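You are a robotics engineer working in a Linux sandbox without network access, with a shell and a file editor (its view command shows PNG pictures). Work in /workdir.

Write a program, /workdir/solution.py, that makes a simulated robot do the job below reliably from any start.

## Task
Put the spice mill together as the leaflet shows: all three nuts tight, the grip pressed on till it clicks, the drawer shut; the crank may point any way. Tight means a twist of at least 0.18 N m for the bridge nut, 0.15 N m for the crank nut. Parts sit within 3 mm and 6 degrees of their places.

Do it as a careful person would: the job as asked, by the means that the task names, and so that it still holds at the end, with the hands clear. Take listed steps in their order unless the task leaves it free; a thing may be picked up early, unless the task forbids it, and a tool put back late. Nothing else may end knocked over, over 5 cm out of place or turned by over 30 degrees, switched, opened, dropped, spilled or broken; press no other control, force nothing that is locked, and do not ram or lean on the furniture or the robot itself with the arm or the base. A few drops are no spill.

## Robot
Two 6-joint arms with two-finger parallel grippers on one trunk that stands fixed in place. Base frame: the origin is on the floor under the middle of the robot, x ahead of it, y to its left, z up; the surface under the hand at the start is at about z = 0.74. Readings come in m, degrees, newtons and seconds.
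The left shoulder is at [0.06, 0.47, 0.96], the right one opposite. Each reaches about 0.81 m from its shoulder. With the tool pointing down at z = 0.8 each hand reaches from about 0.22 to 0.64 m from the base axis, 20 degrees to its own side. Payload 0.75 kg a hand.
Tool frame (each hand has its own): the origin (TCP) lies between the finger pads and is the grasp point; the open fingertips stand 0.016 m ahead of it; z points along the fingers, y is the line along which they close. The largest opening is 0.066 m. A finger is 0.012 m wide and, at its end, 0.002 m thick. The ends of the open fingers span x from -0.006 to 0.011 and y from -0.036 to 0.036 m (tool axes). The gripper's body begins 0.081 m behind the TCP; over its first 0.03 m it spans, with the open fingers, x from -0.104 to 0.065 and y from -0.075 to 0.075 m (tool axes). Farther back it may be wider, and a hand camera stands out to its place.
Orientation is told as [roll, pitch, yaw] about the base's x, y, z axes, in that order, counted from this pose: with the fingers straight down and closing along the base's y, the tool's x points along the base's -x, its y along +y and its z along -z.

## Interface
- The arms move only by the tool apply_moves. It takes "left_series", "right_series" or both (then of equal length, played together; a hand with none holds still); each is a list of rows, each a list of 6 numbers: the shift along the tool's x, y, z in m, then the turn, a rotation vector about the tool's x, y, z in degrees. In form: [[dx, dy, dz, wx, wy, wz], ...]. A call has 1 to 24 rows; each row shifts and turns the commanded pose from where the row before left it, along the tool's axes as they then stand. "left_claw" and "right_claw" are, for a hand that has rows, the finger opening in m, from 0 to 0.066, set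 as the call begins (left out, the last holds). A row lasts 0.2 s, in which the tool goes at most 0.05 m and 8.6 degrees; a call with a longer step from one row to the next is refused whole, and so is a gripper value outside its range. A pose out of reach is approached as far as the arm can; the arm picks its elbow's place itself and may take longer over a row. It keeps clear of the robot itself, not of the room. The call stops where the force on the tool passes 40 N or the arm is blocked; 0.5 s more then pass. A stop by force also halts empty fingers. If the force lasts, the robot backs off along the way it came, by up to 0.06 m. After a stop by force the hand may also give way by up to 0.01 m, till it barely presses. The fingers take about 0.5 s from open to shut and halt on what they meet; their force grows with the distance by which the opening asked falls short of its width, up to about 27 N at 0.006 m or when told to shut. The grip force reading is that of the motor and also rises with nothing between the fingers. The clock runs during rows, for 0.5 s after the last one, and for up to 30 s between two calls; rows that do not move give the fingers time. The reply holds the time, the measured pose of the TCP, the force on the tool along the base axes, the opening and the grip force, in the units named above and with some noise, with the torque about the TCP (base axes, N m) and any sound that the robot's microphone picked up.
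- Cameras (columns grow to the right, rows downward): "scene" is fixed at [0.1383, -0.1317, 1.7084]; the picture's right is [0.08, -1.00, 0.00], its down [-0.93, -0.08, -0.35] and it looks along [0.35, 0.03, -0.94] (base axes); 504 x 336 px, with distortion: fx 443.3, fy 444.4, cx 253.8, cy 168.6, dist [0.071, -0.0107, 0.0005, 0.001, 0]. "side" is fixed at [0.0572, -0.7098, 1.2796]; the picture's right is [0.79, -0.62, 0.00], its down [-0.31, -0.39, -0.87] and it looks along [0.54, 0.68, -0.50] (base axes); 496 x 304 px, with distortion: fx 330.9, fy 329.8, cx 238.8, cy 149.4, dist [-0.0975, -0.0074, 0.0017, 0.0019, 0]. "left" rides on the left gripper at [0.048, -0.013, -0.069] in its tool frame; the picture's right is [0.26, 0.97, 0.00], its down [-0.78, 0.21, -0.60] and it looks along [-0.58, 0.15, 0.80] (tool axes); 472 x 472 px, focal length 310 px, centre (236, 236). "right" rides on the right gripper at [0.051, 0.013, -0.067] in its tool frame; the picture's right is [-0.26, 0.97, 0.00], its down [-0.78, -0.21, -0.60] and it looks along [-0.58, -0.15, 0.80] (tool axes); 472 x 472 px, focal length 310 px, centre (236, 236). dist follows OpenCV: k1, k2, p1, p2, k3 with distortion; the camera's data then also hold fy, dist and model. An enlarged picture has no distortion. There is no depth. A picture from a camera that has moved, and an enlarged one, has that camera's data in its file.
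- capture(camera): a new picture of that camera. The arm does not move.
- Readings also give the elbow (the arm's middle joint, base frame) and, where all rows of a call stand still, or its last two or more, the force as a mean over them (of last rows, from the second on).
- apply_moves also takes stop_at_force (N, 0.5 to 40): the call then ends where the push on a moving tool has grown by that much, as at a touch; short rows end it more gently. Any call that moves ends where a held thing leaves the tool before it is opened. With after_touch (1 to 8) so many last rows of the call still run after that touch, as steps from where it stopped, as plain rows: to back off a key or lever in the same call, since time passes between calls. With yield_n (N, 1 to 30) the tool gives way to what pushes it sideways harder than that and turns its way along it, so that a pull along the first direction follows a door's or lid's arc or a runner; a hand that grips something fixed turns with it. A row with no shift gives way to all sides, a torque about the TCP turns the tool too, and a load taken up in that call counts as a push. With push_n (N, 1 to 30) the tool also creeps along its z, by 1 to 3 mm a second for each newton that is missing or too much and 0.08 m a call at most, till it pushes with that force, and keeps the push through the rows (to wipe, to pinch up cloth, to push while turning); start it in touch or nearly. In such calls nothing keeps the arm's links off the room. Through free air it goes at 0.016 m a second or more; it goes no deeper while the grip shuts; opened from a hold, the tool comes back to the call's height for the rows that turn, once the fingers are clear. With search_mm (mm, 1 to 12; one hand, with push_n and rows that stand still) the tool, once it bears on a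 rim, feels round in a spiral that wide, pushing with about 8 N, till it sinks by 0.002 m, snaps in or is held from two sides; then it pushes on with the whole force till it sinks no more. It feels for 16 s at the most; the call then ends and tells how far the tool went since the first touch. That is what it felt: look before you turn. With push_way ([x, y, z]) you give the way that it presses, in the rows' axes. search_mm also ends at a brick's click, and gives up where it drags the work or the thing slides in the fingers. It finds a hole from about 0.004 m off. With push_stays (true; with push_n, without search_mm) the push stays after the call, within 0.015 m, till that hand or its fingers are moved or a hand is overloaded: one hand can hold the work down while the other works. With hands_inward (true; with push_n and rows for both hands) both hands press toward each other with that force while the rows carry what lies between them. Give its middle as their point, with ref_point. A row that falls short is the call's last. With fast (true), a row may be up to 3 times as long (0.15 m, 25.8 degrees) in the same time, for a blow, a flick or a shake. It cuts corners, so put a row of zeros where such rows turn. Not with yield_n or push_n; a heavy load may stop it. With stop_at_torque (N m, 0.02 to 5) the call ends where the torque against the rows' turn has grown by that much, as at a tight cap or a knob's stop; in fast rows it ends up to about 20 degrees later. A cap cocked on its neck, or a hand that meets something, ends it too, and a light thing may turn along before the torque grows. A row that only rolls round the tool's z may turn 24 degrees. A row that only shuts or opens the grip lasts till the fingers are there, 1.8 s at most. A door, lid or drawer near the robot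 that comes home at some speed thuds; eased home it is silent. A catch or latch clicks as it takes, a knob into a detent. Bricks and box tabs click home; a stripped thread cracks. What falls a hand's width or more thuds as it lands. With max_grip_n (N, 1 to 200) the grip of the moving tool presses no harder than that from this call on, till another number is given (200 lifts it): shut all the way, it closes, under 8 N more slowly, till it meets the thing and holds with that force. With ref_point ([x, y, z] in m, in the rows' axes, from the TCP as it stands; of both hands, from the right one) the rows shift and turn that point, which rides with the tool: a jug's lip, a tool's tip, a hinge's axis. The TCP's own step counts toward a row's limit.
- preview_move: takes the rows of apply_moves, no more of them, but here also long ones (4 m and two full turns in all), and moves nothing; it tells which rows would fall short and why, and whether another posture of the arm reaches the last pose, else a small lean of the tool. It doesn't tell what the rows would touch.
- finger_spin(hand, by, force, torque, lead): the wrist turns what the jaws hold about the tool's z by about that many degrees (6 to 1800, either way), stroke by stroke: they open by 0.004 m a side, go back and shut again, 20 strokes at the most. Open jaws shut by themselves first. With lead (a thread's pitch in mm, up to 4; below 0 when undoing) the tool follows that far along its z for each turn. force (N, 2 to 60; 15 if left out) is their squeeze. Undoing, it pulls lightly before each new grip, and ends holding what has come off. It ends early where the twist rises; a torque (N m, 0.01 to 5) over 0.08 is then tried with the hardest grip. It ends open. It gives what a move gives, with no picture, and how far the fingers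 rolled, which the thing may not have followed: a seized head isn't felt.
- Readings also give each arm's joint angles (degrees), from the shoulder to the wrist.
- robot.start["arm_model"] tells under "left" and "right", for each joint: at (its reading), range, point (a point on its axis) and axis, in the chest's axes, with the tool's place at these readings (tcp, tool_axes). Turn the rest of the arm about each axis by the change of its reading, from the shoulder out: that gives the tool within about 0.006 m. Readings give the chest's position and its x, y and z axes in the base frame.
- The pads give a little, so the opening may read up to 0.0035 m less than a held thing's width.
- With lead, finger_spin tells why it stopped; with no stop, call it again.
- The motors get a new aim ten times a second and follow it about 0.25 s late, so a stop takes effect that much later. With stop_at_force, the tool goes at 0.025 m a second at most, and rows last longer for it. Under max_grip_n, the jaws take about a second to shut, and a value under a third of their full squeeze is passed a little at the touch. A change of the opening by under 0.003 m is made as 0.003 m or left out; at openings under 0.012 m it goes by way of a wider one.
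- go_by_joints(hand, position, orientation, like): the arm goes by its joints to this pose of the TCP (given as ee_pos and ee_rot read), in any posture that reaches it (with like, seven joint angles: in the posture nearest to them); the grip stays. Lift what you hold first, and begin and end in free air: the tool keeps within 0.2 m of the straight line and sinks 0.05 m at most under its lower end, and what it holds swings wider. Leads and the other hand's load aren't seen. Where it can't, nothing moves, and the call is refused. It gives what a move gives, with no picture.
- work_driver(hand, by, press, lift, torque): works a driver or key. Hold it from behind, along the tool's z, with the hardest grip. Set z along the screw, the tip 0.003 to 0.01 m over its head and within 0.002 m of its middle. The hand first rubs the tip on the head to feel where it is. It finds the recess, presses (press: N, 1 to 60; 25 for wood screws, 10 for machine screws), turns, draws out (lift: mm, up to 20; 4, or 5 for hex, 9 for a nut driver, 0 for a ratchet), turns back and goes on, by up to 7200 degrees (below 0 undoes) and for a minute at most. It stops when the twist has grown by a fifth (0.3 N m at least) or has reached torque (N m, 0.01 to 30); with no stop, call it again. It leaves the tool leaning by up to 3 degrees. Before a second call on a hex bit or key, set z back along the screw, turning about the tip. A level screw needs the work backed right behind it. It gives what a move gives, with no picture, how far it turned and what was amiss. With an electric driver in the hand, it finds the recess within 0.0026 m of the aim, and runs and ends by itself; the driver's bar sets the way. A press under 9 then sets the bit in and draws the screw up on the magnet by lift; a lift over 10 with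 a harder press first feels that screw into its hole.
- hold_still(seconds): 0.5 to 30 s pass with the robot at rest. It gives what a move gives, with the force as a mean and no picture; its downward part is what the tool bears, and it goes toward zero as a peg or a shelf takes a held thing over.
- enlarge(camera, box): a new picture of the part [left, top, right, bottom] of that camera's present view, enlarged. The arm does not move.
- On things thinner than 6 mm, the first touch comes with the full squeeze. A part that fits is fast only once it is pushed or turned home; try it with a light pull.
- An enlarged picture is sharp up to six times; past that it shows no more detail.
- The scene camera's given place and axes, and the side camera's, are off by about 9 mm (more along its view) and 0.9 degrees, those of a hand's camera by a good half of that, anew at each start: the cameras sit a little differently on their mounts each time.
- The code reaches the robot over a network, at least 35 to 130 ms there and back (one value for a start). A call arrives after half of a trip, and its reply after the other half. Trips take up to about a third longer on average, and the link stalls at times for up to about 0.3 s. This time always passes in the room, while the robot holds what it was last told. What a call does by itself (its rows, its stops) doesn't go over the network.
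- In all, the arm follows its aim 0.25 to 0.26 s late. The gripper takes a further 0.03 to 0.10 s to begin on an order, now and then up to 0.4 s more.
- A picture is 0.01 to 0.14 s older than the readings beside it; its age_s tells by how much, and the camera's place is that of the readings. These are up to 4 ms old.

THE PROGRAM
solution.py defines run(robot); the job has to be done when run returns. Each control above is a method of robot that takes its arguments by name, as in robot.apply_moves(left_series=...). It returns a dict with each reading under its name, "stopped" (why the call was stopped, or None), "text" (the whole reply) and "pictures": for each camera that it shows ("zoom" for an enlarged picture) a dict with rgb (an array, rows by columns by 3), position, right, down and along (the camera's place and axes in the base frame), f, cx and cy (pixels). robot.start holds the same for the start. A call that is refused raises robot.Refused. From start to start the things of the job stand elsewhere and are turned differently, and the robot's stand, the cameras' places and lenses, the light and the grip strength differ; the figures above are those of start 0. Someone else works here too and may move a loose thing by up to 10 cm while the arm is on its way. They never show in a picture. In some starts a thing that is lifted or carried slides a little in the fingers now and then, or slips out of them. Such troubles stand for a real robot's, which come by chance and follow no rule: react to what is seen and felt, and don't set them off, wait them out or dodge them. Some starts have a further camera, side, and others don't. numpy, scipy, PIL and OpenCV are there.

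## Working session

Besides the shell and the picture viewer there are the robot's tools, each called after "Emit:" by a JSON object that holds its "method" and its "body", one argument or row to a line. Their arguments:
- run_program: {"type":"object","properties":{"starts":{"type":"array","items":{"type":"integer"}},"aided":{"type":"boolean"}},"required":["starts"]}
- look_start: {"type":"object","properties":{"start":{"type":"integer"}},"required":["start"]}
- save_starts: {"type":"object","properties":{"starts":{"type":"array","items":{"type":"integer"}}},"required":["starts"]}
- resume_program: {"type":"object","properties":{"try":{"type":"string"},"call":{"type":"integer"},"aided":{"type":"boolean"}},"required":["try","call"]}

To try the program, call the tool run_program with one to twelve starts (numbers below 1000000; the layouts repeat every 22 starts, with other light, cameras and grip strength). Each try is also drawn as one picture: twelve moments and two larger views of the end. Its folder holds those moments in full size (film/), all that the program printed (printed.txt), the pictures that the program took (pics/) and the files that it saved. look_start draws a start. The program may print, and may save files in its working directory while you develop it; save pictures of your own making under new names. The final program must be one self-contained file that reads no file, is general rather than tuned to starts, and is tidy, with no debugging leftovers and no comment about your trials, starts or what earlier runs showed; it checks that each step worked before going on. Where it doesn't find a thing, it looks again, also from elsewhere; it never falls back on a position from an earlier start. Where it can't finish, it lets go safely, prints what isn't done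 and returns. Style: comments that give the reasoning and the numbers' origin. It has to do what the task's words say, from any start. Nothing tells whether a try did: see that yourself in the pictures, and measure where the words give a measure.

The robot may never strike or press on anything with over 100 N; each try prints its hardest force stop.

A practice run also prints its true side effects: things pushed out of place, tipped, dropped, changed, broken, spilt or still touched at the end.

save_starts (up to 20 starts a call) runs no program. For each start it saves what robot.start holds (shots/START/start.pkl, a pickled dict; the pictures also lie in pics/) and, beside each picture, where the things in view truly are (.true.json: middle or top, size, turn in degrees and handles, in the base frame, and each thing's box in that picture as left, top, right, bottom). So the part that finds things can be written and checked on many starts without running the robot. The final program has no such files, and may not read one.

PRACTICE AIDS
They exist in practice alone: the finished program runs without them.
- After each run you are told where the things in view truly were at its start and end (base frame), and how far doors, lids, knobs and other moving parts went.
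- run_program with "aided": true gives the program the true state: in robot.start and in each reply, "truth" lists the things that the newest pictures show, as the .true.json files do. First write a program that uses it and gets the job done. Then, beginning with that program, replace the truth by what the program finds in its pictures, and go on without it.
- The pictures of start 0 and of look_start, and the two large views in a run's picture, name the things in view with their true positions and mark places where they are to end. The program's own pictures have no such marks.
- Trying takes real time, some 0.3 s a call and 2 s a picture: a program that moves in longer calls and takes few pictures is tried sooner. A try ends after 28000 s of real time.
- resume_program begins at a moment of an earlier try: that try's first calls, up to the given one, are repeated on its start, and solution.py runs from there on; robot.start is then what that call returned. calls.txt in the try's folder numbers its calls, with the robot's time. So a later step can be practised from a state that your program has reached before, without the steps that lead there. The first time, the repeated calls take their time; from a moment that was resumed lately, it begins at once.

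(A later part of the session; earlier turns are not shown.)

View /workdir/runs/055_start136/film.png

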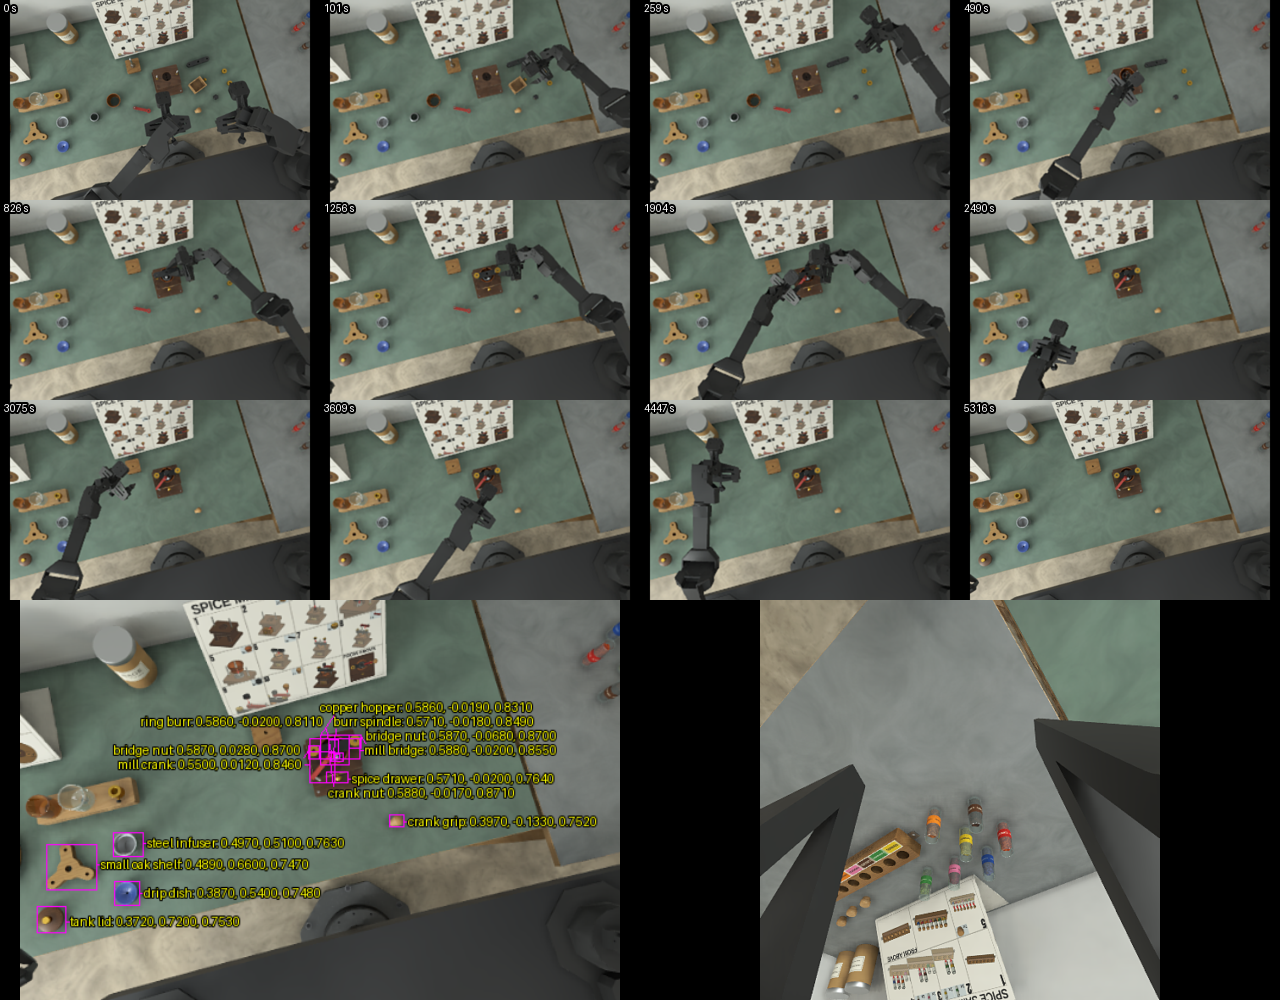

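```bash
cd /workdir/runs/055_start136 && ls pics | grep -v json | awk -F_ '{printf "%s ",$0} END{print ""}' | tr ' ' '\n' | sed -n 150,330p | tr '\n' ' '; head -c 600 pics/$(ls pics | grep json | sed -n 200p); sed -n 1,5p calls.txt; grep -n -E "capture|enlarge" calls.txt | awk '$2>600 && $2<1050' | awk '{print $1,$2,$4}' | tr '\n' ';'
```

```text
1553_left.png 1554_left.png 1556_zoom.png 1557_zoom.png 1558_zoom.png 1559_zoom.png 1560_zoom.png 1561_zoom.png 1562_zoom.png 1563_zoom.png 1564_zoom.png 1565_zoom.png 1566_zoom.png 1567_zoom.png 1568_zoom.png 156_zoom.png 1570_left.png 1573_left.png 1575_left.png 1577_left.png 1580_left.png 1585_right.png 1587_right.png 1590_right.png 1592_right.png 1595_right.png 1597_zoom.png 1598_zoom.png 1599_zoom.png 1600_zoom.png 1601_zoom.png 1602_zoom.png 1603_zoom.png 1604_zoom.png 1605_zoom.png 1606_zoom.png 1607_zoom.png 1608_zoom.png 1610_left.png 1612_left.png 1614_left.png 1617_left.png 1620_left.png 1625_right.png 1627_right.png 1630_right.png 1632_right.png 1635_right.png 1638_right.png 1639_right.png 1640_right.png 1643_left.png 1644_left.png 1645_left.png 1647_zoom.png 1648_zoom.png 1649_zoom.png 1650_zoom.png 1651_zoom.png 1652_zoom.png 1653_zoom.png 1654_zoom.png 1655_zoom.png 1656_zoom.png 1657_zoom.png 1658_zoom.png 1659_zoom.png 1661_left.png 1663_left.png 1665_left.png 1668_left.png 1671_left.png 1676_right.png 1678_right.png 1681_right.png 1683_right.png 1686_right.png 1688_zoom.png 1689_zoom.png 1690_zoom.png 1691_zoom.png 1692_zoom.png 1693_zoom.png 1694_zoom.png 1695_zoom.png 1696_zoom.png 1697_zoom.png 1698_zoom.png 1699_zoom.png 1701_left.png 1703_left.png 1705_left.png 1707_left.png 1710_left.png 1715_right.png 1718_right.png 1721_right.png 1723_right.png 1726_right.png 1729_right.png 1730_right.png 1731_right.png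 1734_left.png 1735_left.png 1736_left.png 1738_zoom.png 1739_zoom.png 173_zoom.png 1740_zoom.png 1741_zoom.png 1742_zoom.png 1743_zoom.png 1744_zoom.png 1745_zoom.png 1746_zoom.png 1747_zoom.png 1748_zoom.png 1749_zoom.png 1750_zoom.png 1752_left.png 1754_left.png 1756_left.png 1758_left.png 1761_left.png 1766_right.png 1768_right.png 1771_right.png 1774_right.png 1777_right.png 1779_zoom.png 1780_zoom.png 1781_zoom.png 1782_zoom.png 1783_zoom.png 1784_zoom.png 1785_zoom.png 1786_zoom.png 1787_zoom.png 1788_zoom.png 1789_zoom.png 1790_zoom.png 1792_left.png 1794_left.png 1796_left.png 1798_left.png 1801_left.png 1806_right.png 1808_right.png 1811_right.png 1813_right.png 1816_right.png 1819_right.png 1820_right.png 1821_right.png 1823_zoom.png 1827_zoom.png 1829_zoom.png 1845_zoom.png 1846_zoom.png 1847_zoom.png 1848_zoom.png 1849_zoom.png 1850_zoom.png 1851_zoom.png 1852_zoom.png 1853_zoom.png 1854_zoom.png 1855_zoom.png 1856_zoom.png 1858_left.png 185_right.png 1860_left.png 1862_left.png 1864_left.png 1867_left.png 186_zoom.png 1872_right.png 1874_right.png 1877_right.png 1879_right.png 1882_right.png {"position": [0.3901, -0.1736, 1.1135], "right": [-0.5181, 0.846, 0.1262], "down": [0.263, 0.0171, 0.9647], "along": [0.8139, 0.533, -0.2313], "f": 309.9, "cx": 236.0, "cy": 236.0, "age_s": 0.023}1 4.8 s apply_moves
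2 8.4 s apply_moves
3 8.5 s enlarge
4 8.6 s enlarge
5 8.7 s enlarge
488:488 612.6 capture;489:489 612.7 enlarge;491:491 614.4 enlarge;495:495 617.5 capture;496:496 617.7 enlarge;507:507 627.7 enlarge;508:508 628.1 capture;509:509 628.2 enlarge;554:554 690.9 capture;555:555 691.0 enlarge;598:598 752.4 enlarge;605:605 760.3 capture;606:606 760.4 enlarge;628:628 798.0 capture;629:629 798.2 enlarge;650:650 829.9 capture;651:651 830.1 enlarge;674:674 855.0 enlarge;681:681 862.6 capture;686:686 873.8 enlarge;688:688 875.5 enlarge;701:701 890.2 enlarge;704:704 895.4 enlarge;717:717 919.4 enlarge;719:719 921.1 enlarge;734:734 937.7 enlarge;740:740 945.8 capture;741:741 946.0 enlarge;773:773 993.1 capture;791:791 1031.0 capture;
```

```bash
cd /workdir/runs/055_start136 && cat /workdir/m2.py | head -20; python /workdir/m2.py 5 330 $(for n in 488 495 496 507 508 554 555 598 605 606 628 629 650 651 674 681 740 773 791; do ls pics/${n}_*.png; done)
```

```text
import cv2,numpy as np,sys
# python m2.py cols size files -> /tmp/m.png
cols,S=int(sys.argv[1]),int(sys.argv[2]); ims=[]
for f in sys.argv[3:]:
    a=cv2.imread(f)
    if a is None: a=np.zeros((10,10,3),np.uint8)
    s=S/max(a.shape[:2]); a=cv2.resize(a,None,fx=s,fy=s,interpolation=cv2.INTER_AREA); b=np.zeros((S,S,3),np.uint8); b[:min(S,a.shape[0]),:min(S,a.shape[1])]=a[:S,:S]
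    cv2.putText(b,f.split('/')[-1][:22],(3,14),0,0.45,(0,255,255),1); ims.append(b)
while len(ims)%cols: ims.append(np.zeros((S,S,3),np.uint8))
cv2.imwrite('/tmp/m.png',np.vstack([np.hstack(ims[i:i+cols]) for i in range(0,len(ims),cols)]))ls: cannot access 'pics/488_*.png': No such file or directory
ls: cannot access 'pics/496_*.png': No such file or directory
ls: cannot access 'pics/507_*.png': No such file or directory
ls: cannot access 'pics/508_*.png': No such file or directory
ls: cannot access 'pics/554_*.png': No such file or directory
ls: cannot access 'pics/598_*.png': No such file or directory
ls: cannot access 'pics/606_*.png': No such file or directory
ls: cannot access 'pics/628_*.png': No such file or directory
ls: cannot access 'pics/629_*.png': No such file or directory
ls: cannot access 'pics/651_*.png': No such file or directory
ls: cannot access 'pics/674_*.png': No such file or directory
ls: cannot access 'pics/740_*.png': No such file or directory
ls: cannot access 'pics/791_*.png': No such file or directory
```

View /tmp/m.png

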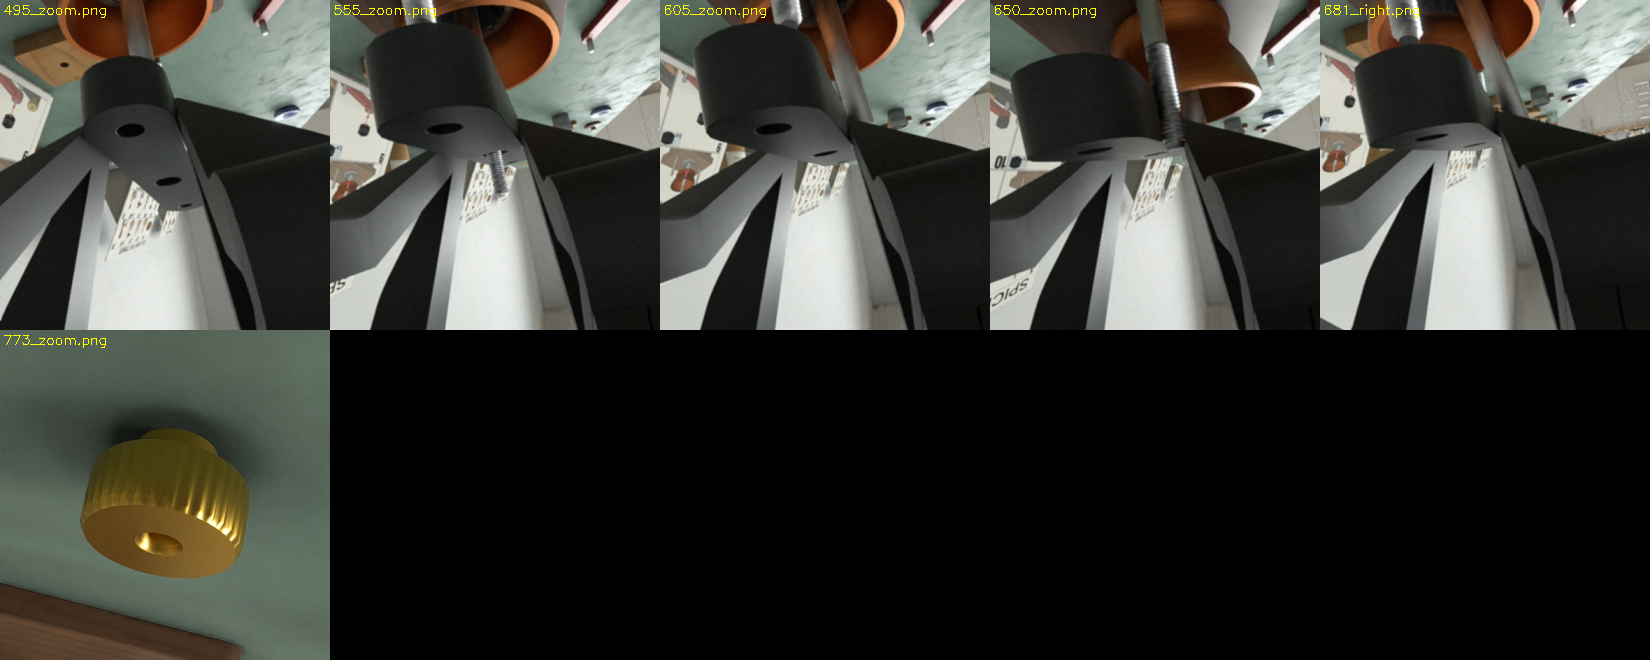

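```bash
cd /workdir; ls src; wc -l src/*; cat src/90_job.py
```

```text
00_head.py
10_shapes.py
20_vision.py
30_arm.py
40_plan.py
50_survey.py
60_job.py
70_handle.py
75_clear.py
80_steps.py
90_job.py
    94 src/00_head.py
   139 src/10_shapes.py
   160 src/20_vision.py
   231 src/30_arm.py
   187 src/40_plan.py
   201 src/50_survey.py
   286 src/60_job.py
   276 src/70_handle.py
   254 src/75_clear.py
   323 src/80_steps.py
   324 src/90_job.py
  2475 total
# ---------------------------------------------------------------------------------------------------------------
# The leaflet's steps.  Each can be begun again after a mishap.
# ---------------------------------------------------------------------------------------------------------------

DRAWER_SEAT, BRIDGE_SEAT = shift(-6, 0, PORCH), shift(z=108) @ turn(2, 90)
NUT_SEATS = shift(0, STUD_Y, 122), shift(0, -STUD_Y, 122)
CRANK_SEAT, CAP_SEAT = shift(z=144), shift(z=156)
SAGGING = shift(z=0.4) @ turn(1, 5.5)       # the crank, till the cap clamps it
# The twists to stop at, well over the task's 0.18 and 0.15 N m; the fingers slip at about 0.35.
NUT_TWIST, CAP_TWIST = 0.26, 0.22


class Job(Fitter):
    team = None     # the hold that steadies the crank

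    def fitted(self, kind, seat=None):
        """The part of a kind that is on the mill, or on the thread over a seat; None if there is none."""
        for thing in self.things:
            if thing.kind == kind and not thing.loose and (seat is None or norm((thing.pose - seat)[:2, 3]) < 5):
                return thing

    def in_place(self, kind, seat):
        """The part that is on a seat, or None.  One that is lost, and isn't on the table, may have fallen there."""
        if kind in self.missing():
            self.survey()
        for arm in sorted(self.arms, key=lambda arm: norm(arm.shoulder - seat[:3, 3])):
            if kind in self.missing() and not self.fitted(kind, seat) and not arm.held:
                thing, P = Thing(kind, seat), self.outlook(arm, seat[:3, 3] + (0, 0, 25))
                if P is not None:
                    self.travel(arm, P, OPEN)
                    if self.see_seated(arm, thing, shift(z=THREAD * (kind in THREADED)) @ seat) > 0.55:
                        self.things.append(thing)
        return self.fitted(kind, seat)

    def find_bearings(self):
        for arm in self.arms:
            arm.swing(PARKED[arm.side], OPEN)
        self.find_mill()
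        self.survey(by_hand=False)
        for arm in self.arms:
            self.calibrate(arm)
            self.park(arm)
        for thing in [t for t in self.things if not t.sure]:
            self.attempt(f'make out the {thing.kind}', partial(self.inspect, thing))
        if self.missing():
            self.survey()

    def start_drawer(self):
        """Slides the drawer a third of the way in, as far as the fingers on its sides allow."""
        # Its back dips a little, so that it feels the porch and stays well under the lintel.
        begun = shift(-52, 0, PORCH + 1.5) @ turn(1, 3)
        leave, lane = partial(hold_on_mill, [begun], (-42, 0, 0)), Room(self.lane())
        apart = {t: lane.distance(apply(t.pose, t.shape.points), 99) for t in self.movable() if t.kind != 'drawer'}
        for thing in sorted(apart, key=apart.get):
            room = Room([t for t in self.things if t.kind != 'drawer'])
            cramped = all(effort(leave(arm, grasp, room)) > 3 for arm in self.arms for grasp in grasps_for('drawer'))
            if apart[thing] < (40 if cramped else 0) and not self.put_aside(thing):
                self.free(thing)
        hold = self.fetch('drawer', leave)
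        arm, self.seen = hold.arm, np.eye(4)

        def tool(x, z=0):
            return self.seen @ shift(x, 0, z) @ begun @ inv(arm.held[1])

        self.travel(arm, tool(-52, 40))
        self.lower(arm, tool(-48, 12), step=10)
        # The opening is 2 mm wider than the drawer and 10 mm higher.  Later attempts aim a little beside.
        for aside, height in ((0, 1), (0, 0), (1, 1), (-1, 0), (2, 0), (-2, 1)):
            self.align(arm, self.mill)
            self.see_held(arm)
            self.seen = shift(y=aside) @ self.seen
            arm.settle(tool(-46, 7), 1, 3, 3)
            self.lower(arm, tool(-44, height), step=3, feel=0)
            if self.push(arm, tool(0, height + 0.5), 3.5) < 8:
                self.lower(arm, tool(0, -2), step=2, feel=0)
                drawer, left = arm.held[0], (tool(0) - arm.pose)[0, 3]
                self.let_go(arm, OPEN)
                drawer.pose, drawer.loose = shift(-52 - left, 0, PORCH), False
                return
            arm.line(tool(-48, 3), 5)
            self.lift(arm, 9)
        raise Trouble('the drawer did not go into its opening')

    def shut_drawer(self):
        """Pushes on its front with the fingers wide astride the knob: they slide 7 mm aside, and must not hook it."""
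        drawer = self.fitted('drawer')
        room = self.room(drawer)
        grasps = [Grasp(lean((-36, 0, 14), azimuth, tilt) @ shift(z=-16), 34, 42, (abs(tilt - 52) + abs(azimuth)) / 30)
                  for tilt in (38, 45, 52, 60) for azimuth in (0, -15, 15)]
        hold = min((hold_on_mill([shift(-8) @ DRAWER_SEAT], (-52, 0, 0), arm, grasp, room)
                    for arm in self.arms for grasp in grasps),
                   key=lambda h: h.cost + h.grasp.cost)
        if hold.cost == np.inf:
            raise Trouble('no hand can push the drawer')
        arm = hold.arm
        self.travel(arm, shift(-14, 0, 35) @ drawer.pose @ hold.grasp.pose, hold.grasp.opening)
        self.align(arm, self.mill)
        self.lower(arm, self.seen @ shift(-12) @ drawer.pose @ hold.grasp.pose, step=8)
        # The aim lies 8 mm beyond shut, and the corners of the tilted fingertips stand 3 mm ahead of their middle.
        left = self.push(arm, self.seen @ shift(8) @ DRAWER_SEAT @ hold.grasp.pose, 6) - 11
        arm.line(shift(-40, 0, 30) @ arm.pose, 8)
        drawer.pose = shift(-max(left, 0)) @ DRAWER_SEAT
        found = self.see_fitted(arm, drawer, (3, 1, 0.5, 0.5, 0.5, 1))
        print('  SHUT', left, round(found.score, 2), gap(DRAWER_SEAT, found.pose))  # dbg
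        if found.score > 0.45:
            left = (DRAWER_SEAT - found.pose)[0, 3]
        drawer.pose = shift(-max(left, 0)) @ DRAWER_SEAT
        if left > 2.5:
            raise Trouble(f'the drawer stands {left:.0f} mm open')

    def fetch_for(self, kind, seat, dislike=lambda arm, grasp: 0):
        """Fetches a part that goes straight down onto its seat."""
        way = WAYS[kind]

        def leave(arm, grasp, room):
            hold = hold_on_mill([shift(z=way.depth) @ seat @ turn(2, a) for a in spins(kind)],
                                (0, 0, way.rise - way.depth), arm, grasp, room)
            hold.cost += dislike(arm, grasp)
            return hold

        hold = self.fetch(kind, leave)
        hold.pose = shift(z=-way.depth) @ hold.pose
        return hold

    def place(self, kind, seat):
        if not self.in_place(kind, seat):
            hold = self.fetch_for(kind, seat)
            self.insert(hold, self.mill)
            self.release(hold, hold.pose)

    def fit_spindle(self):
        """Before it goes in for good, the spindle serves to draw out what no hand can get at, in either hand."""
        def dislike(arm, grasp):
            # Held high up, it keeps the hand above the mill's studs.
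            return np.inf if arm in used else rake * ((88 - grasp.pose[2, 3]) / 6 + abs(147 - slant(grasp.pose)) / 10)

        if self.in_place('spindle', shift(z=RECESS)):
            return
        if self.missing():
            self.survey()
        if not any(arm.held for arm in self.arms):
            self.bring_near(self.arms)
        used, rake = [], bool(self.stranded())
        while not used or (len(used) < 2 and self.stranded(np.inf)):
            if used:
                self.fitted('spindle').loose = True
            hold = self.fetch_for('spindle', shift(z=RECESS), dislike)
            used.append(hold.arm)
            self.bring_near([hold.arm])
            self.insert(hold, self.mill)
            self.release(hold, hold.pose)

    def fit_ring(self):
        """Should the ring have got out of reach meanwhile, the spindle comes out again to draw it near."""
        if not self.in_place('ring', shift(z=RECESS)):
            ring, spindle = self.loose('ring')[0], self.fitted('spindle')
            if spindle and ring in self.stranded(np.inf) and not self.within_reach('ring', ring.pose, self.room(ring)):
                spindle.loose = True
            self.fit_spindle()
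            self.place('ring', shift(z=RECESS))

    def fit_nut(self, seat, torque):
        nut = self.in_place('nut', seat)
        if nut:
            hold = self.reach_nut(nut, seat, self.arms)
        else:
            hold = self.fetch('nut', partial(hold_for_turning, seat))
            nut = self.start_nut(hold, self.mill)
        self.screw(hold, nut, torque)

    def fit_crank(self):
        """The crank is laid so that it points where a hand can steady it."""
        if self.fitted('crank') or (self.team and self.in_place('crank', self.team.pose @ SAGGING)):
            return
        teams = [self.teamwork(CRANK_SEAT @ turn(2, a)) for a in range(105, 256, 15)]
        print('  TEAMS', [(round(heading(t.pose[:2, 0])), round(t.cost, 1)) for t in teams])  # dbg
        least = min(team.cost for team in teams)

        def leave(arm, grasp, room):
            holds = [hold_on_mill([team.pose], (0, 0, WAYS['crank'].rise), arm, grasp, room) for team in teams]
            for hold, team in zip(holds, teams):
                hold.cost, hold.team = hold.cost + team.cost - least, team
            return min(holds, key=lambda h: h.cost)

        if least == np.inf:
            raise Trouble('no hand can steady the crank')
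        hold = self.fetch('crank', leave)
        crank, self.team = hold.arm.held[0], hold.team
        self.insert(hold, self.fitted('spindle'))
        self.release(hold, hold.pose @ SAGGING)
        crank.pose = hold.pose

    def fit_cap(self):
        """The spindle would turn along with the cap, so the other hand steadies the crank meanwhile."""
        crank, cap = self.fitted('crank'), self.in_place('cap', CAP_SEAT)
        self.find_crank(crank)
        if abs(gap(crank.pose, self.team.pose)[5]) > 15:
            team = self.teamwork(crank.pose)
            self.team = team if team.cost < np.inf else self.team
        holder, turner = self.team.arm, self.other(self.team.arm)

        def leave(arm, grasp, room):
            if arm is holder:
                return Hold(np.inf, arm, grasp, None)
            hand = Thing('hand', self.team.pose @ self.team.grasp.pose)
            return hold_for_turning(CAP_SEAT, arm, grasp, room + Room([hand]))

        hold = None if cap else self.fetch('cap', leave)
        try:
            self.steady(crank, self.team)
            if cap:
                hold = self.reach_nut(cap, CAP_SEAT, [turner])
            else:
                cap = self.start_nut(hold, self.fitted('spindle'))
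            # Till the crank is clamped, only the spindle's friction holds it; a push of 8 mm, some 6 N, is enough.
            self.screw(hold, cap, CAP_TWIST, press=8)
        finally:
            self.attempt('take a hand away', partial(self.clear, turner))
            self.things = [t for t in self.things if t.kind != 'hand']
            holder.jaws(40)
            self.lift(holder, 32)

    def fit_grip(self):
        crank = self.fitted('crank')
        self.find_crank(crank)
        seat = crank.pose @ shift(PIN, 0, 9.7)
        if self.in_place('grip', seat):         # it fell onto the pin, so it hasn't clicked
            self.fitted('grip').loose = True
        # A hand that points upward can hardly see the crank.
        hold = self.fetch_for('grip', seat, lambda arm, grasp: max(100 - slant(grasp.pose), 0) / 15)
        arm = hold.arm
        self.insert(hold, crank)
        # It clicks at about 16 N; the arm gives some 2 mm for each newton.
        arm.heard, clicked = '', False
        for _ in range(14):
            way = gap(arm.pose, self.seen @ hold.pose @ inv(arm.held[1])) / 2
            if way[2] > 2 and not arm.bearing:      # it has gone by the pin
                break
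            way[2] = -6
            arm.line(arm.leant(moved(arm.pose, way)), 2)
            print('    press', way, arm.force, arm.heard)  # dbg
            clicked = 'snap' in arm.heard or 'click' in arm.heard
            if clicked or arm.force[2] > 32:
                break
        arm.ease()
        if not clicked and not self.caught(arm):
            self.lift(arm, 25)
            raise Trouble('the grip did not click')
        grip = arm.held[0]
        self.let_go(arm, hold.grasp.opening)
        self.see_seated(arm, grip, seat)
        grip.loose = False

    def steps(self):
        return [
            ('find the mill and its parts', self.find_bearings),
            ('put the drawer in', self.start_drawer),
            ('shut the drawer', self.shut_drawer),
            ('stand the spindle in the body', self.fit_spindle),
            ('put the ring burr on', self.fit_ring),
            ('put the hopper on', partial(self.place, 'hopper', shift(z=TOP))),
            ('put the bridge on', partial(self.place, 'bridge', BRIDGE_SEAT)),
            # One nut tightened alone would tip the bridge over the hopper's rim.
            ('run the first bridge nut down', partial(self.fit_nut, NUT_SEATS[0], None)),
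            ('tighten the second bridge nut', partial(self.fit_nut, NUT_SEATS[1], NUT_TWIST)),
            ('tighten the first bridge nut', partial(self.fit_nut, NUT_SEATS[0], NUT_TWIST)),
            ('put the crank on', self.fit_crank),
            ('tighten the crank nut', self.fit_cap),
            ('press the grip on', self.fit_grip),
        ]

    def clear(self, arm):
        """Takes a hand away from wherever it is, with what it holds, and parks it."""
        if abs(arm.joints - PARKED[arm.side]).max() > 6:
            if arm.held:
                self.lift(arm, 30)
            elif self.room().clearance(arm.pose, arm.width) < 15:
                self.withdraw(arm)
            self.park(arm)

    def attempt(self, name, action):
        """Tells whether an action worked."""
        try:
            action()
            return True
        except Exception as trouble:        # whatever it is, the hands still have to be brought to safety
            print(f'Trying to {name}: {trouble}.')
            if not isinstance(trouble, Trouble): __import__('traceback').print_exc(file=__import__('sys').stdout)  # dbg
            if getattr(trouble, 'lost', None):
                self.forget(trouble.lost)
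            return False

    def recover(self):
        """Parks the hands that hold nothing."""
        for arm in self.arms:
            if arm.held is None:
                if arm.width < 55:
                    self.attempt('open a hand', partial(arm.jaws, arm.width + 10))
                self.attempt('take a hand away', partial(self.clear, arm))

    def work(self, steps):
        """Does the steps in order, each with up to twenty attempts.  Gives those that are left."""
        for i, (name, step) in enumerate(steps):
            for self.setbacks in range(20):
                if self.attempt(name, step):
                    break
                self.recover()
            else:
                return steps[i:]
        return []

    def finish(self):
        """Leaves both hands empty and clear of the work."""
        for arm in self.arms:
            if arm.held:
                self.attempt('put a part down', partial(self.put_down, arm))
        self.recover()


def run(robot):
    job = Job(robot)
    left = job.work(job.steps())
    job.finish()
    print('Not done: ' + '; '.join(name for name, _ in left) + '.' if left else 'The mill is put together.')
```

```bash
cd /workdir; cat src/80_steps.py
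```

```text
# ---------------------------------------------------------------------------------------------------------------
# Work at the mill: fitting a part into its place and turning nuts
# ---------------------------------------------------------------------------------------------------------------

class Way:
    """How a part goes down onto its seat, by its heights above that.

    It comes in at rise, can catch at the entries, and is lowered to depth; it may stay slack higher than that.
    Where it catches, it is moved about by up to feel.
    """

    def __init__(self, rise, entries, depth, slack=3.0, feel=4.0):
        self.rise, self.entries, self.depth, self.slack, self.feel = rise, entries, depth, slack, feel


SPINDLE_STEP = 36       # how far above its seat the bridge meets the flat step under the spindle's thread
WAYS = {
    'spindle': Way(33, (11,), 1.5, feel=0),     # its pivot meets the recess's floor; moved about, it would only swing
    'ring': Way(112, (16,), 9),                 # the fingertips near the top plate; it slides down the rest
    'hopper': Way(96, (10,), 1.5, feel=0),      # it goes over the ring; held by its thin wall, it would swing too
    'bridge': Way(61, (55.5, SPINDLE_STEP, 22), 1.5),       # the spindle's tip, its step, the studs
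    'nut': Way(16, (8,), 2, 8, 2.5),            # a nut comes to rest on its thread, just under the entry
    'crank': Way(27, (19.5,), 1.5),
    'cap': Way(16, (7.5,), 1.5, 8, 2.5),
    'grip': Way(24, (15.5,), 0, 5, 0),          # feeling about would only drag the crank along
}
THREADED = 'nut', 'cap'
PITCH, THREAD = 1.0, 6.1        # of all three nuts, and how far they go from taking the thread to their seats
FIRST_TURN = 32


class Fitter(Porter):
    def see_against_mill(self, arm, thing, sigma, tilts=(), **options):
        """Where the mill is by this arm's reckoning here and now, and a fit of a part on it in the same picture."""
        view = arm.look()
        mill = self.see_mill(arm, view=view)
        mill = np.eye(4) if mill is None else mill
        if thing is self.mill:
            return mill, None
        others = [(t.shape, t.pose if arm.held and t is arm.held[0] else mill @ t.pose)
                  for t in self.things if t.shape and t is not thing]
        turns = {'cap': (-20, 0, 20), 'crank': (-8, -4, 0, 4, 8)}.get(thing.kind, (0,))
        guesses = [mill @ turn(2, a) @ thing.pose for a in turns]
        guesses += [mill @ shift(*thing.pose[:3, 3] + (0, 0, tilt / 2)) @ turn(2, a) @ turn(1, tilt) @ turn(2, -a)
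                    @ pose(thing.pose[:3, :3]) for tilt in tilts for a in range(0, 360, 30)]
        return mill, locate(view, thing.shape, mill @ thing.pose, sigma, others=others, guesses=guesses, **options)

    def see_fitted(self, arm, thing, sigma, **options):
        """A fit of a part on the mill, free of the arm's errors."""
        mill, found = self.see_against_mill(arm, thing, sigma, **options)
        found.pose = inv(mill) @ found.pose
        return found

    def align(self, arm, support):
        """Notes how far the mill, or a part on it, is seen off its place by this arm's reckoning here and now."""
        sigma = (0.4, 0.4, 0.4, 0.6, 0.6, 0.1) if support.kind == 'spindle' else (1.5, 1.5, 0.7, 0.3, 0.3, 2.5)
        self.seen, found = self.see_against_mill(arm, support, sigma, reach=4 if support.kind == 'spindle' else 10)
        if found and found.score > 0.3:
            self.seen = found.pose @ inv(support.pose)

    def insert(self, hold, support):
        """Lowers the held part onto its seat.  Where it is held up, it is lifted and aimed anew."""
        arm, thing = hold.arm, hold.arm.held[0]
        way, self.seen = WAYS[thing.kind], np.eye(4)

        def tool(height):
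            return self.seen @ shift(z=height) @ hold.pose @ inv(arm.held[1])

        def followed(goal):
            """Whether the part went down with the hand, rather than turning or sliding in the fingers."""
            self.see_held(arm)
            off = gap(self.seen @ shift(z=goal) @ hold.pose, arm.pose @ arm.held[1])
            print('  FOLLOWED', off)  # dbg
            return off[2] < way.slack + 2 and norm(off[:2]) < 6 and norm(off[3:5]) < 7

        def pass_entry(entry, goal):
            self.lower(arm, tool(entry + 9), step=10)
            for attempt in range(6 if way.feel else 10):
                self.align(arm, support)
                self.see_held(arm)
                if arm.margin(tool(goal)) < -7:         # it has turned too far in the fingers
                    break
                # The pictures' error comes back at each look, so later attempts aim a little beside.
                self.seen = shift(*apply(turn(2, 137 * attempt), (0.75 * max(attempt - 1, 0) ** 0.5, 0, 0))) @ self.seen
                self.lower(arm, tool(entry + 4), step=3, feel=0)
                if (arm.pose - tool(entry))[2, 3] > -1:
                    arm.settle(tool(entry + 2.5), 0.5, 3, np.inf, 6)
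                free, axis = entry - goal - 2, self.seen if thing.kind == 'bridge' else None
                if thing.kind == 'bridge' and abs(goal + self.lower(arm, tool(goal), free, 3, 0) - SPINDLE_STEP) < 3:
                    self.sweep(arm, tool(goal))
                left = self.lower(arm, tool(goal), free, 3, way.feel, axis)
                print('  LEFT', thing.kind, entry, round(left, 1), gap(tool(goal), arm.pose))  # dbg
                if left < way.slack and (self.take_thread(arm) if thing.kind in THREADED else followed(goal)):
                    return True
                self.lift(arm, max((tool(entry + 10) - arm.pose)[2, 3], 8))
                if arm.margin(tool(goal)) > -7:
                    arm.line(arm.leant(shift(z=max((arm.pose - tool(0))[2, 3], entry + 6)) @ tool(0)), 5)

        self.travel(arm, self.raised(arm, tool(way.rise), 22))
        try:
            arm.line(tool(way.rise + 10), 6)
            if all(pass_entry(e, way.depth if e == way.entries[-1] else e - 5) for e in way.entries):
                return
            self.lift(arm, (tool(way.rise + 10) - arm.pose)[2, 3])
        except Trouble as trouble:
            # What slips out here may well have dropped into its place.
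            arm.jaws(hold.grasp.opening)
            self.withdraw(arm)
            seat = shift(z=THREAD * (thing.kind in THREADED)) @ hold.pose
            raise Trouble(str(trouble), None if self.see_seated(arm, thing, seat) > 0.5 else thing) from None
        raise Trouble(f'the {thing.kind} did not go into its place')

    def sweep(self, arm, P):
        """Works the bridge over the spindle's step, on which it rests, and comes back to above a pose.

        The loose spindle just leans along, by up to 15 mm.  Only beyond that does the bridge slide, first till
        the thread nestles against the hole's wall, and on the way back from there across the hole's middle.
        """
        start = arm.pose
        across = turn(2, heading(start[:3, 3] - arm.shoulder))[:3, 1]       # this way the hand keeps its height
        for way in (across, -across, across):
            for _ in range(16):
                gone = (arm.pose - start)[:3, 3]
                if gone[2] < -4 or gone @ way > 20 or (gone @ way > 12 and arm.force @ way < -4.5):
                    break
                arm.line(shift(*6 * way - (0, 0, 2 * (arm.force[2] < 4))) @ arm.pose, 2.5)
                print('    sweep', gap(start, arm.pose), arm.force)  # dbg
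        arm.ease()
        arm.settle(P, 1.5, np.inf, np.inf)

    def take_thread(self, arm):
        """Gives the held nut its first turn, and tells whether it has taken the thread."""
        start, (nut, held) = arm.pose, arm.held
        axis = shift(*(start @ held)[:3, 3])
        arm.follow([axis @ turn(2, -a) @ inv(axis) @ start for a in np.linspace(0, FIRST_TURN, 9)[1:]])
        drift = (arm.pose @ held - axis)[:3, 3]
        print('    first turn', drift, arm.force)  # dbg
        # A pull on the cap would only lift the spindle; a cap that is beside the thread wanders or sinks.
        return self.caught(arm) if nut.kind == 'nut' else norm(drift[:2]) < 2.5 and drift[2] > -3.5

    def caught(self, arm):
        """Whether the held part is fast, so that a light pull doesn't lift it."""
        start, pulled = arm.pose, 0
        while arm.force[2] > -6 and pulled < 60:
            arm.line(shift(z=10) @ arm.pose, 5)
            pulled += 10
            print('    pull', gap(start, arm.pose), arm.force)  # dbg
            if (arm.pose - start)[2, 3] > 4.5:
                return False
        arm.line(shift(z=-pulled) @ arm.pose, 8)
        return True

    def see_seated(self, arm, thing, seat):
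        """Looks whether a part is on its seat; one that is clearly seen off it stays loose.  Gives the fit's score."""
        thing.pose = seat
        spin = {'crank': 5, 'bridge': 3, 'cap': 20}.get(thing.kind, 0.1)
        found = self.see_fitted(arm, thing, (1, 1, 3, 2, 2, spin))
        if found.score < 0.5:
            found = self.see_fitted(arm, thing, (6, 6, 6, 12, 12, spin), tilts=(7, 14, 21), reach=10, keep=6)
        if found.score < 0.5:
            found = self.see_fitted(arm, thing, (20, 20, 10, 12, 12, 3 * spin), reach=45)
        off = gap(seat, found.pose)
        print('  SEATED', thing.kind, round(found.score, 2), found.count, off)  # dbg
        thing.loose = found.score > 0.5 and (norm(off[:3]) > 3.5 or norm(off[3:5]) > 7)
        if thing.loose:
            thing.pose = found.pose
        return found.score

    def release(self, hold, seat):
        """Lets go of a part on the mill, and checks that it sits."""
        arm, thing = hold.arm, hold.arm.held[0]
        self.let_go(arm, min(hold.grasp.opening, hold.grasp.width + 10))
        self.see_seated(arm, thing, seat)
        if thing.loose:
            raise Trouble(f'the {thing.kind} sits askew')

    def stroke(self, hold, torque, fast, press):
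        """Shuts the fingers on a nut and turns it down.  Gives the angle, and whether the twist rose to torque."""
        arm, axis = hold.arm, self.seen @ hold.pose
        start = arm.pose
        angles = np.linspace(0, hold.stroke, int(hold.stroke / (15 if fast else 7.5)) + 2)[1:]
        # Three rows stand still while the fingers shut.
        arm.follow([start] * 3 + [axis @ turn(2, -a) @ shift(z=-press) @ inv(axis) @ start for a in angles], 0,
                   fast=fast, stop_at_torque=torque)
        print('    stroke', gap(start, arm.pose)[5].round(), arm.force, arm.torque, round(arm.width, 1))  # dbg
        if arm.width < hold.grasp.width - 8:
            return 0.0, False
        return -gap(start, arm.pose)[5], 'torque' in (arm.reply['stopped'] or '')

    def swing_back(self, hold, height):
        """Opens the fingers and takes them back to where a stroke begins, on a nut at a height above its seat."""
        arm, axis = hold.arm, self.seen @ hold.pose
        arm.ease()

        def tool(angle, lift):
            return axis @ turn(2, angle) @ shift(z=height + lift) @ hold.grasp.pose @ SHALLOW

        angle = wrap(heading((inv(axis) @ arm.pose)[:2, 1])) - 90
        # The shoulder's friction can let the hand sag by 15 mm on the way, so it goes back that much higher.
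        path = [tool(a, 14) for a in np.linspace(angle, 0, int(-angle / 15) + 2)]
        arm.follow([arm.pose] * 3 + path + [tool(0, lift) for lift in (8, 3, 0)], hold.grasp.opening, fast=True)
        for _ in range(3):
            arm.settle(tool(0, 0), 2.5, 3, 3)
            if norm(gap(arm.pose, tool(0, 0))[:2]) < 6:
                break
            # An arm that was strained springs aside as it lets go, and a finger may then come down beside the nut.
            self.lift(arm, 18)
            arm.line(tool(0, 18), 6)

    def screw(self, hold, nut, torque=None, press=0):
        """Turns a nut down stroke by stroke, till the twist reaches torque; without one, to just above its seat."""
        arm, seat = hold.arm, pose(None, hold.pose[:3, 3])
        height, stops, low = (nut.pose - seat)[2, 3], 0, 0
        for n in range(int(2.5 * THREAD / PITCH * 360 / hold.stroke) + 10):
            # Weak fingers slip before the twist is reached; then it comes down, but not under the task's figure.
            asked = max((torque or 0) - max(low - 1200, 0) / 4000, 0.16)
            angle, stopped = self.stroke(hold, asked, low == 0, press)
            height -= PITCH * angle / 360
            self.swing_back(hold, max(height, 0))
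            nut.pose = shift(z=max(height, 0)) @ seat
            if n % 4 == 0 or stopped or angle == 0:
                found = self.see_fitted(arm, nut, (0.7, 0.7, 2, 0.5, 0.5, 20 if nut.kind == 'cap' else 0.1))
                print('  HEIGHT', nut.kind, n, round(height, 2), round(found.score, 2), gap(seat, found.pose)[:3], stopped, round(angle), low)  # dbg
                # Counting turns is the finer measure; the picture tells when the nut hasn't followed the fingers.
                if found.score > 0.5 and abs((found.pose - seat)[2, 3] - 1 - height) > 3:
                    height = (found.pose - seat)[2, 3] - 1
                elif found.score <= 0.5 and angle == 0:
                    raise Trouble(f'the {nut.kind} fell off its thread', nut)
            low += angle * (height < 1)
            stops = (stops + 1) * stopped
            if height < 3 and (stops >= 2 if torque else stopped or height < 0.8):
                nut.pose = seat
                return self.withdraw(arm)
            if stops > 3:
                break
        raise Trouble(f'the {nut.kind} did not go down')

    def start_nut(self, hold, support):
        """Sets the held nut on its thread, where it stays from then on."""
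        nut = hold.arm.held[0]
        self.insert(hold, support)
        nut.pose, nut.loose, hold.arm.held = shift(z=THREAD - PITCH * FIRST_TURN / 360) @ hold.pose, False, None
        self.swing_back(hold, THREAD)
        return nut

    def reach_nut(self, nut, seat, arms):
        """Brings open fingers to a nut that is on its thread; gives the hold for turning it."""
        room = self.room(nut)
        hold = min((hold_for_turning(seat, arm, grasp, room) for arm in arms for grasp in grasps_for(nut.kind)),
                   key=lambda h: h.cost + h.grasp.cost)
        if hold.cost == np.inf:
            raise Trouble(f'no hand can turn the {nut.kind}')
        P = shift(z=(nut.pose - seat)[2, 3]) @ hold.pose @ hold.grasp.pose @ SHALLOW
        self.travel(hold.arm, shift(z=24) @ P, hold.grasp.opening)
        self.align(hold.arm, self.mill)
        self.lower(hold.arm, self.seen @ P, step=6)
        hold.arm.settle(self.seen @ P, 2, 2, 2)
        return hold

    def teamwork(self, M):
        """With the crank at a pose: a hold that steadies it and leaves the other hand most room to turn the cap.

        The open fingers stand astride the crank's end, which keeps it from turning but leaves it free to rise.
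        """
        fixed = [t for t in self.things if t.kind not in ('crank', 'cap')]
        best = Hold(np.inf, None, None, M)
        for holder in self.arms:
            for tilt in (76, 68, 60, 52, 45):
                grasp = pinch((62, 0, 3), 180, tilt, 14, spare=12)
                P = M @ grasp.pose
                hold = easiest(holder, grasp, Room(fixed), grasp.opening, [(M, [P, shift(z=35) @ P])])
                if hold.cost + 0.4 < best.cost:
                    room = Room([*fixed, Thing('crank', M), Thing('hand', P)])
                    hold.cost += min(hold_for_turning(CAP_SEAT, self.other(holder), g, room).cost + g.cost
                                     for g in grasps_for('cap'))
                    best = min(best, hold, key=lambda h: h.cost)
        return best

    def find_crank(self, crank):
        """Finds which way the crank points, for a touch is enough to turn it."""
        # Seen from the scene camera, the crank stands out over the mat beyond the mill.
        corners = level(oblong(-90, 90, -90, 90), CRANK_SEAT[2, 3])
        corners -= (corners - self.scene[:3, 3]) * corners[:, 2:] / (corners[:, 2:] - self.scene[2, 3])
        view, others = self.overview(corners[:, :2]), self.scenery(crank)
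        guess = max((CRANK_SEAT @ turn(2, a) for a in range(0, 360, 4)),
                    key=lambda M: view.slide(crank.shape, M, 5, others)[0])
        found = locate(view, crank.shape, guess, (2, 2, 2, 1, 3, 4), others=others)
        print('  CRANK', round(found.score, 2), to_vector(found.pose))  # dbg
        if found.score > 0.35:
            crank.pose = CRANK_SEAT @ turn(2, heading(found.pose[:2, 0]))

    def steady(self, crank, hold):
        """Puts a hand astride the crank and brings it to the hold's heading.  The hand stays, in the other's way."""
        arm = hold.arm
        self.travel(arm, shift(z=45) @ crank.pose @ hold.grasp.pose, 40)
        arm.line(shift(z=32) @ crank.pose @ hold.grasp.pose, 6)
        crank.pose = crank.pose @ SAGGING
        found = self.see_fitted(arm, crank, (2, 2, 2, 1, 3, 5))
        print('  CRANK', round(found.score, 2), to_vector(found.pose))  # dbg
        crank.pose = CRANK_SEAT @ turn(2, heading((found if found.score > 0.4 else crank).pose[:2, 0]))
        self.lower(arm, crank.pose @ hold.grasp.pose, step=8)
        arm.jaws(hold.grasp.opening)
        arm.settle(hold.pose @ hold.grasp.pose, 2, 3, 3)
        crank.pose = hold.pose
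        self.things.append(Thing('hand', arm.pose))

    def push(self, arm, P, step=5.0):
        """Moves the hand toward the mill's back, to a pose or till something holds it.  Gives the way left."""
        lag = 0.0
        while True:
            start = arm.pose
            way = gap(start, P)
            left = way[0]
            print('    push', gap(P, arm.pose), round(lag, 1), arm.force)  # dbg
            if left < 1 or lag > 14:
                arm.line(shift(-lag) @ start, 6)
                return left
            way *= 1 if lag < 7 else 0
            way[0] = min(step, left + 0.5)
            # Raising the hand would first wind up the shoulder's friction, and then lift it too far.
            way[2] = 0 if arm.bearing else min(way[2], 0)
            arm.line(arm.leant(moved(start, way)), step / 2.5)
            lag = max(lag + way[0] - (arm.pose - start)[0, 3], 0)
```

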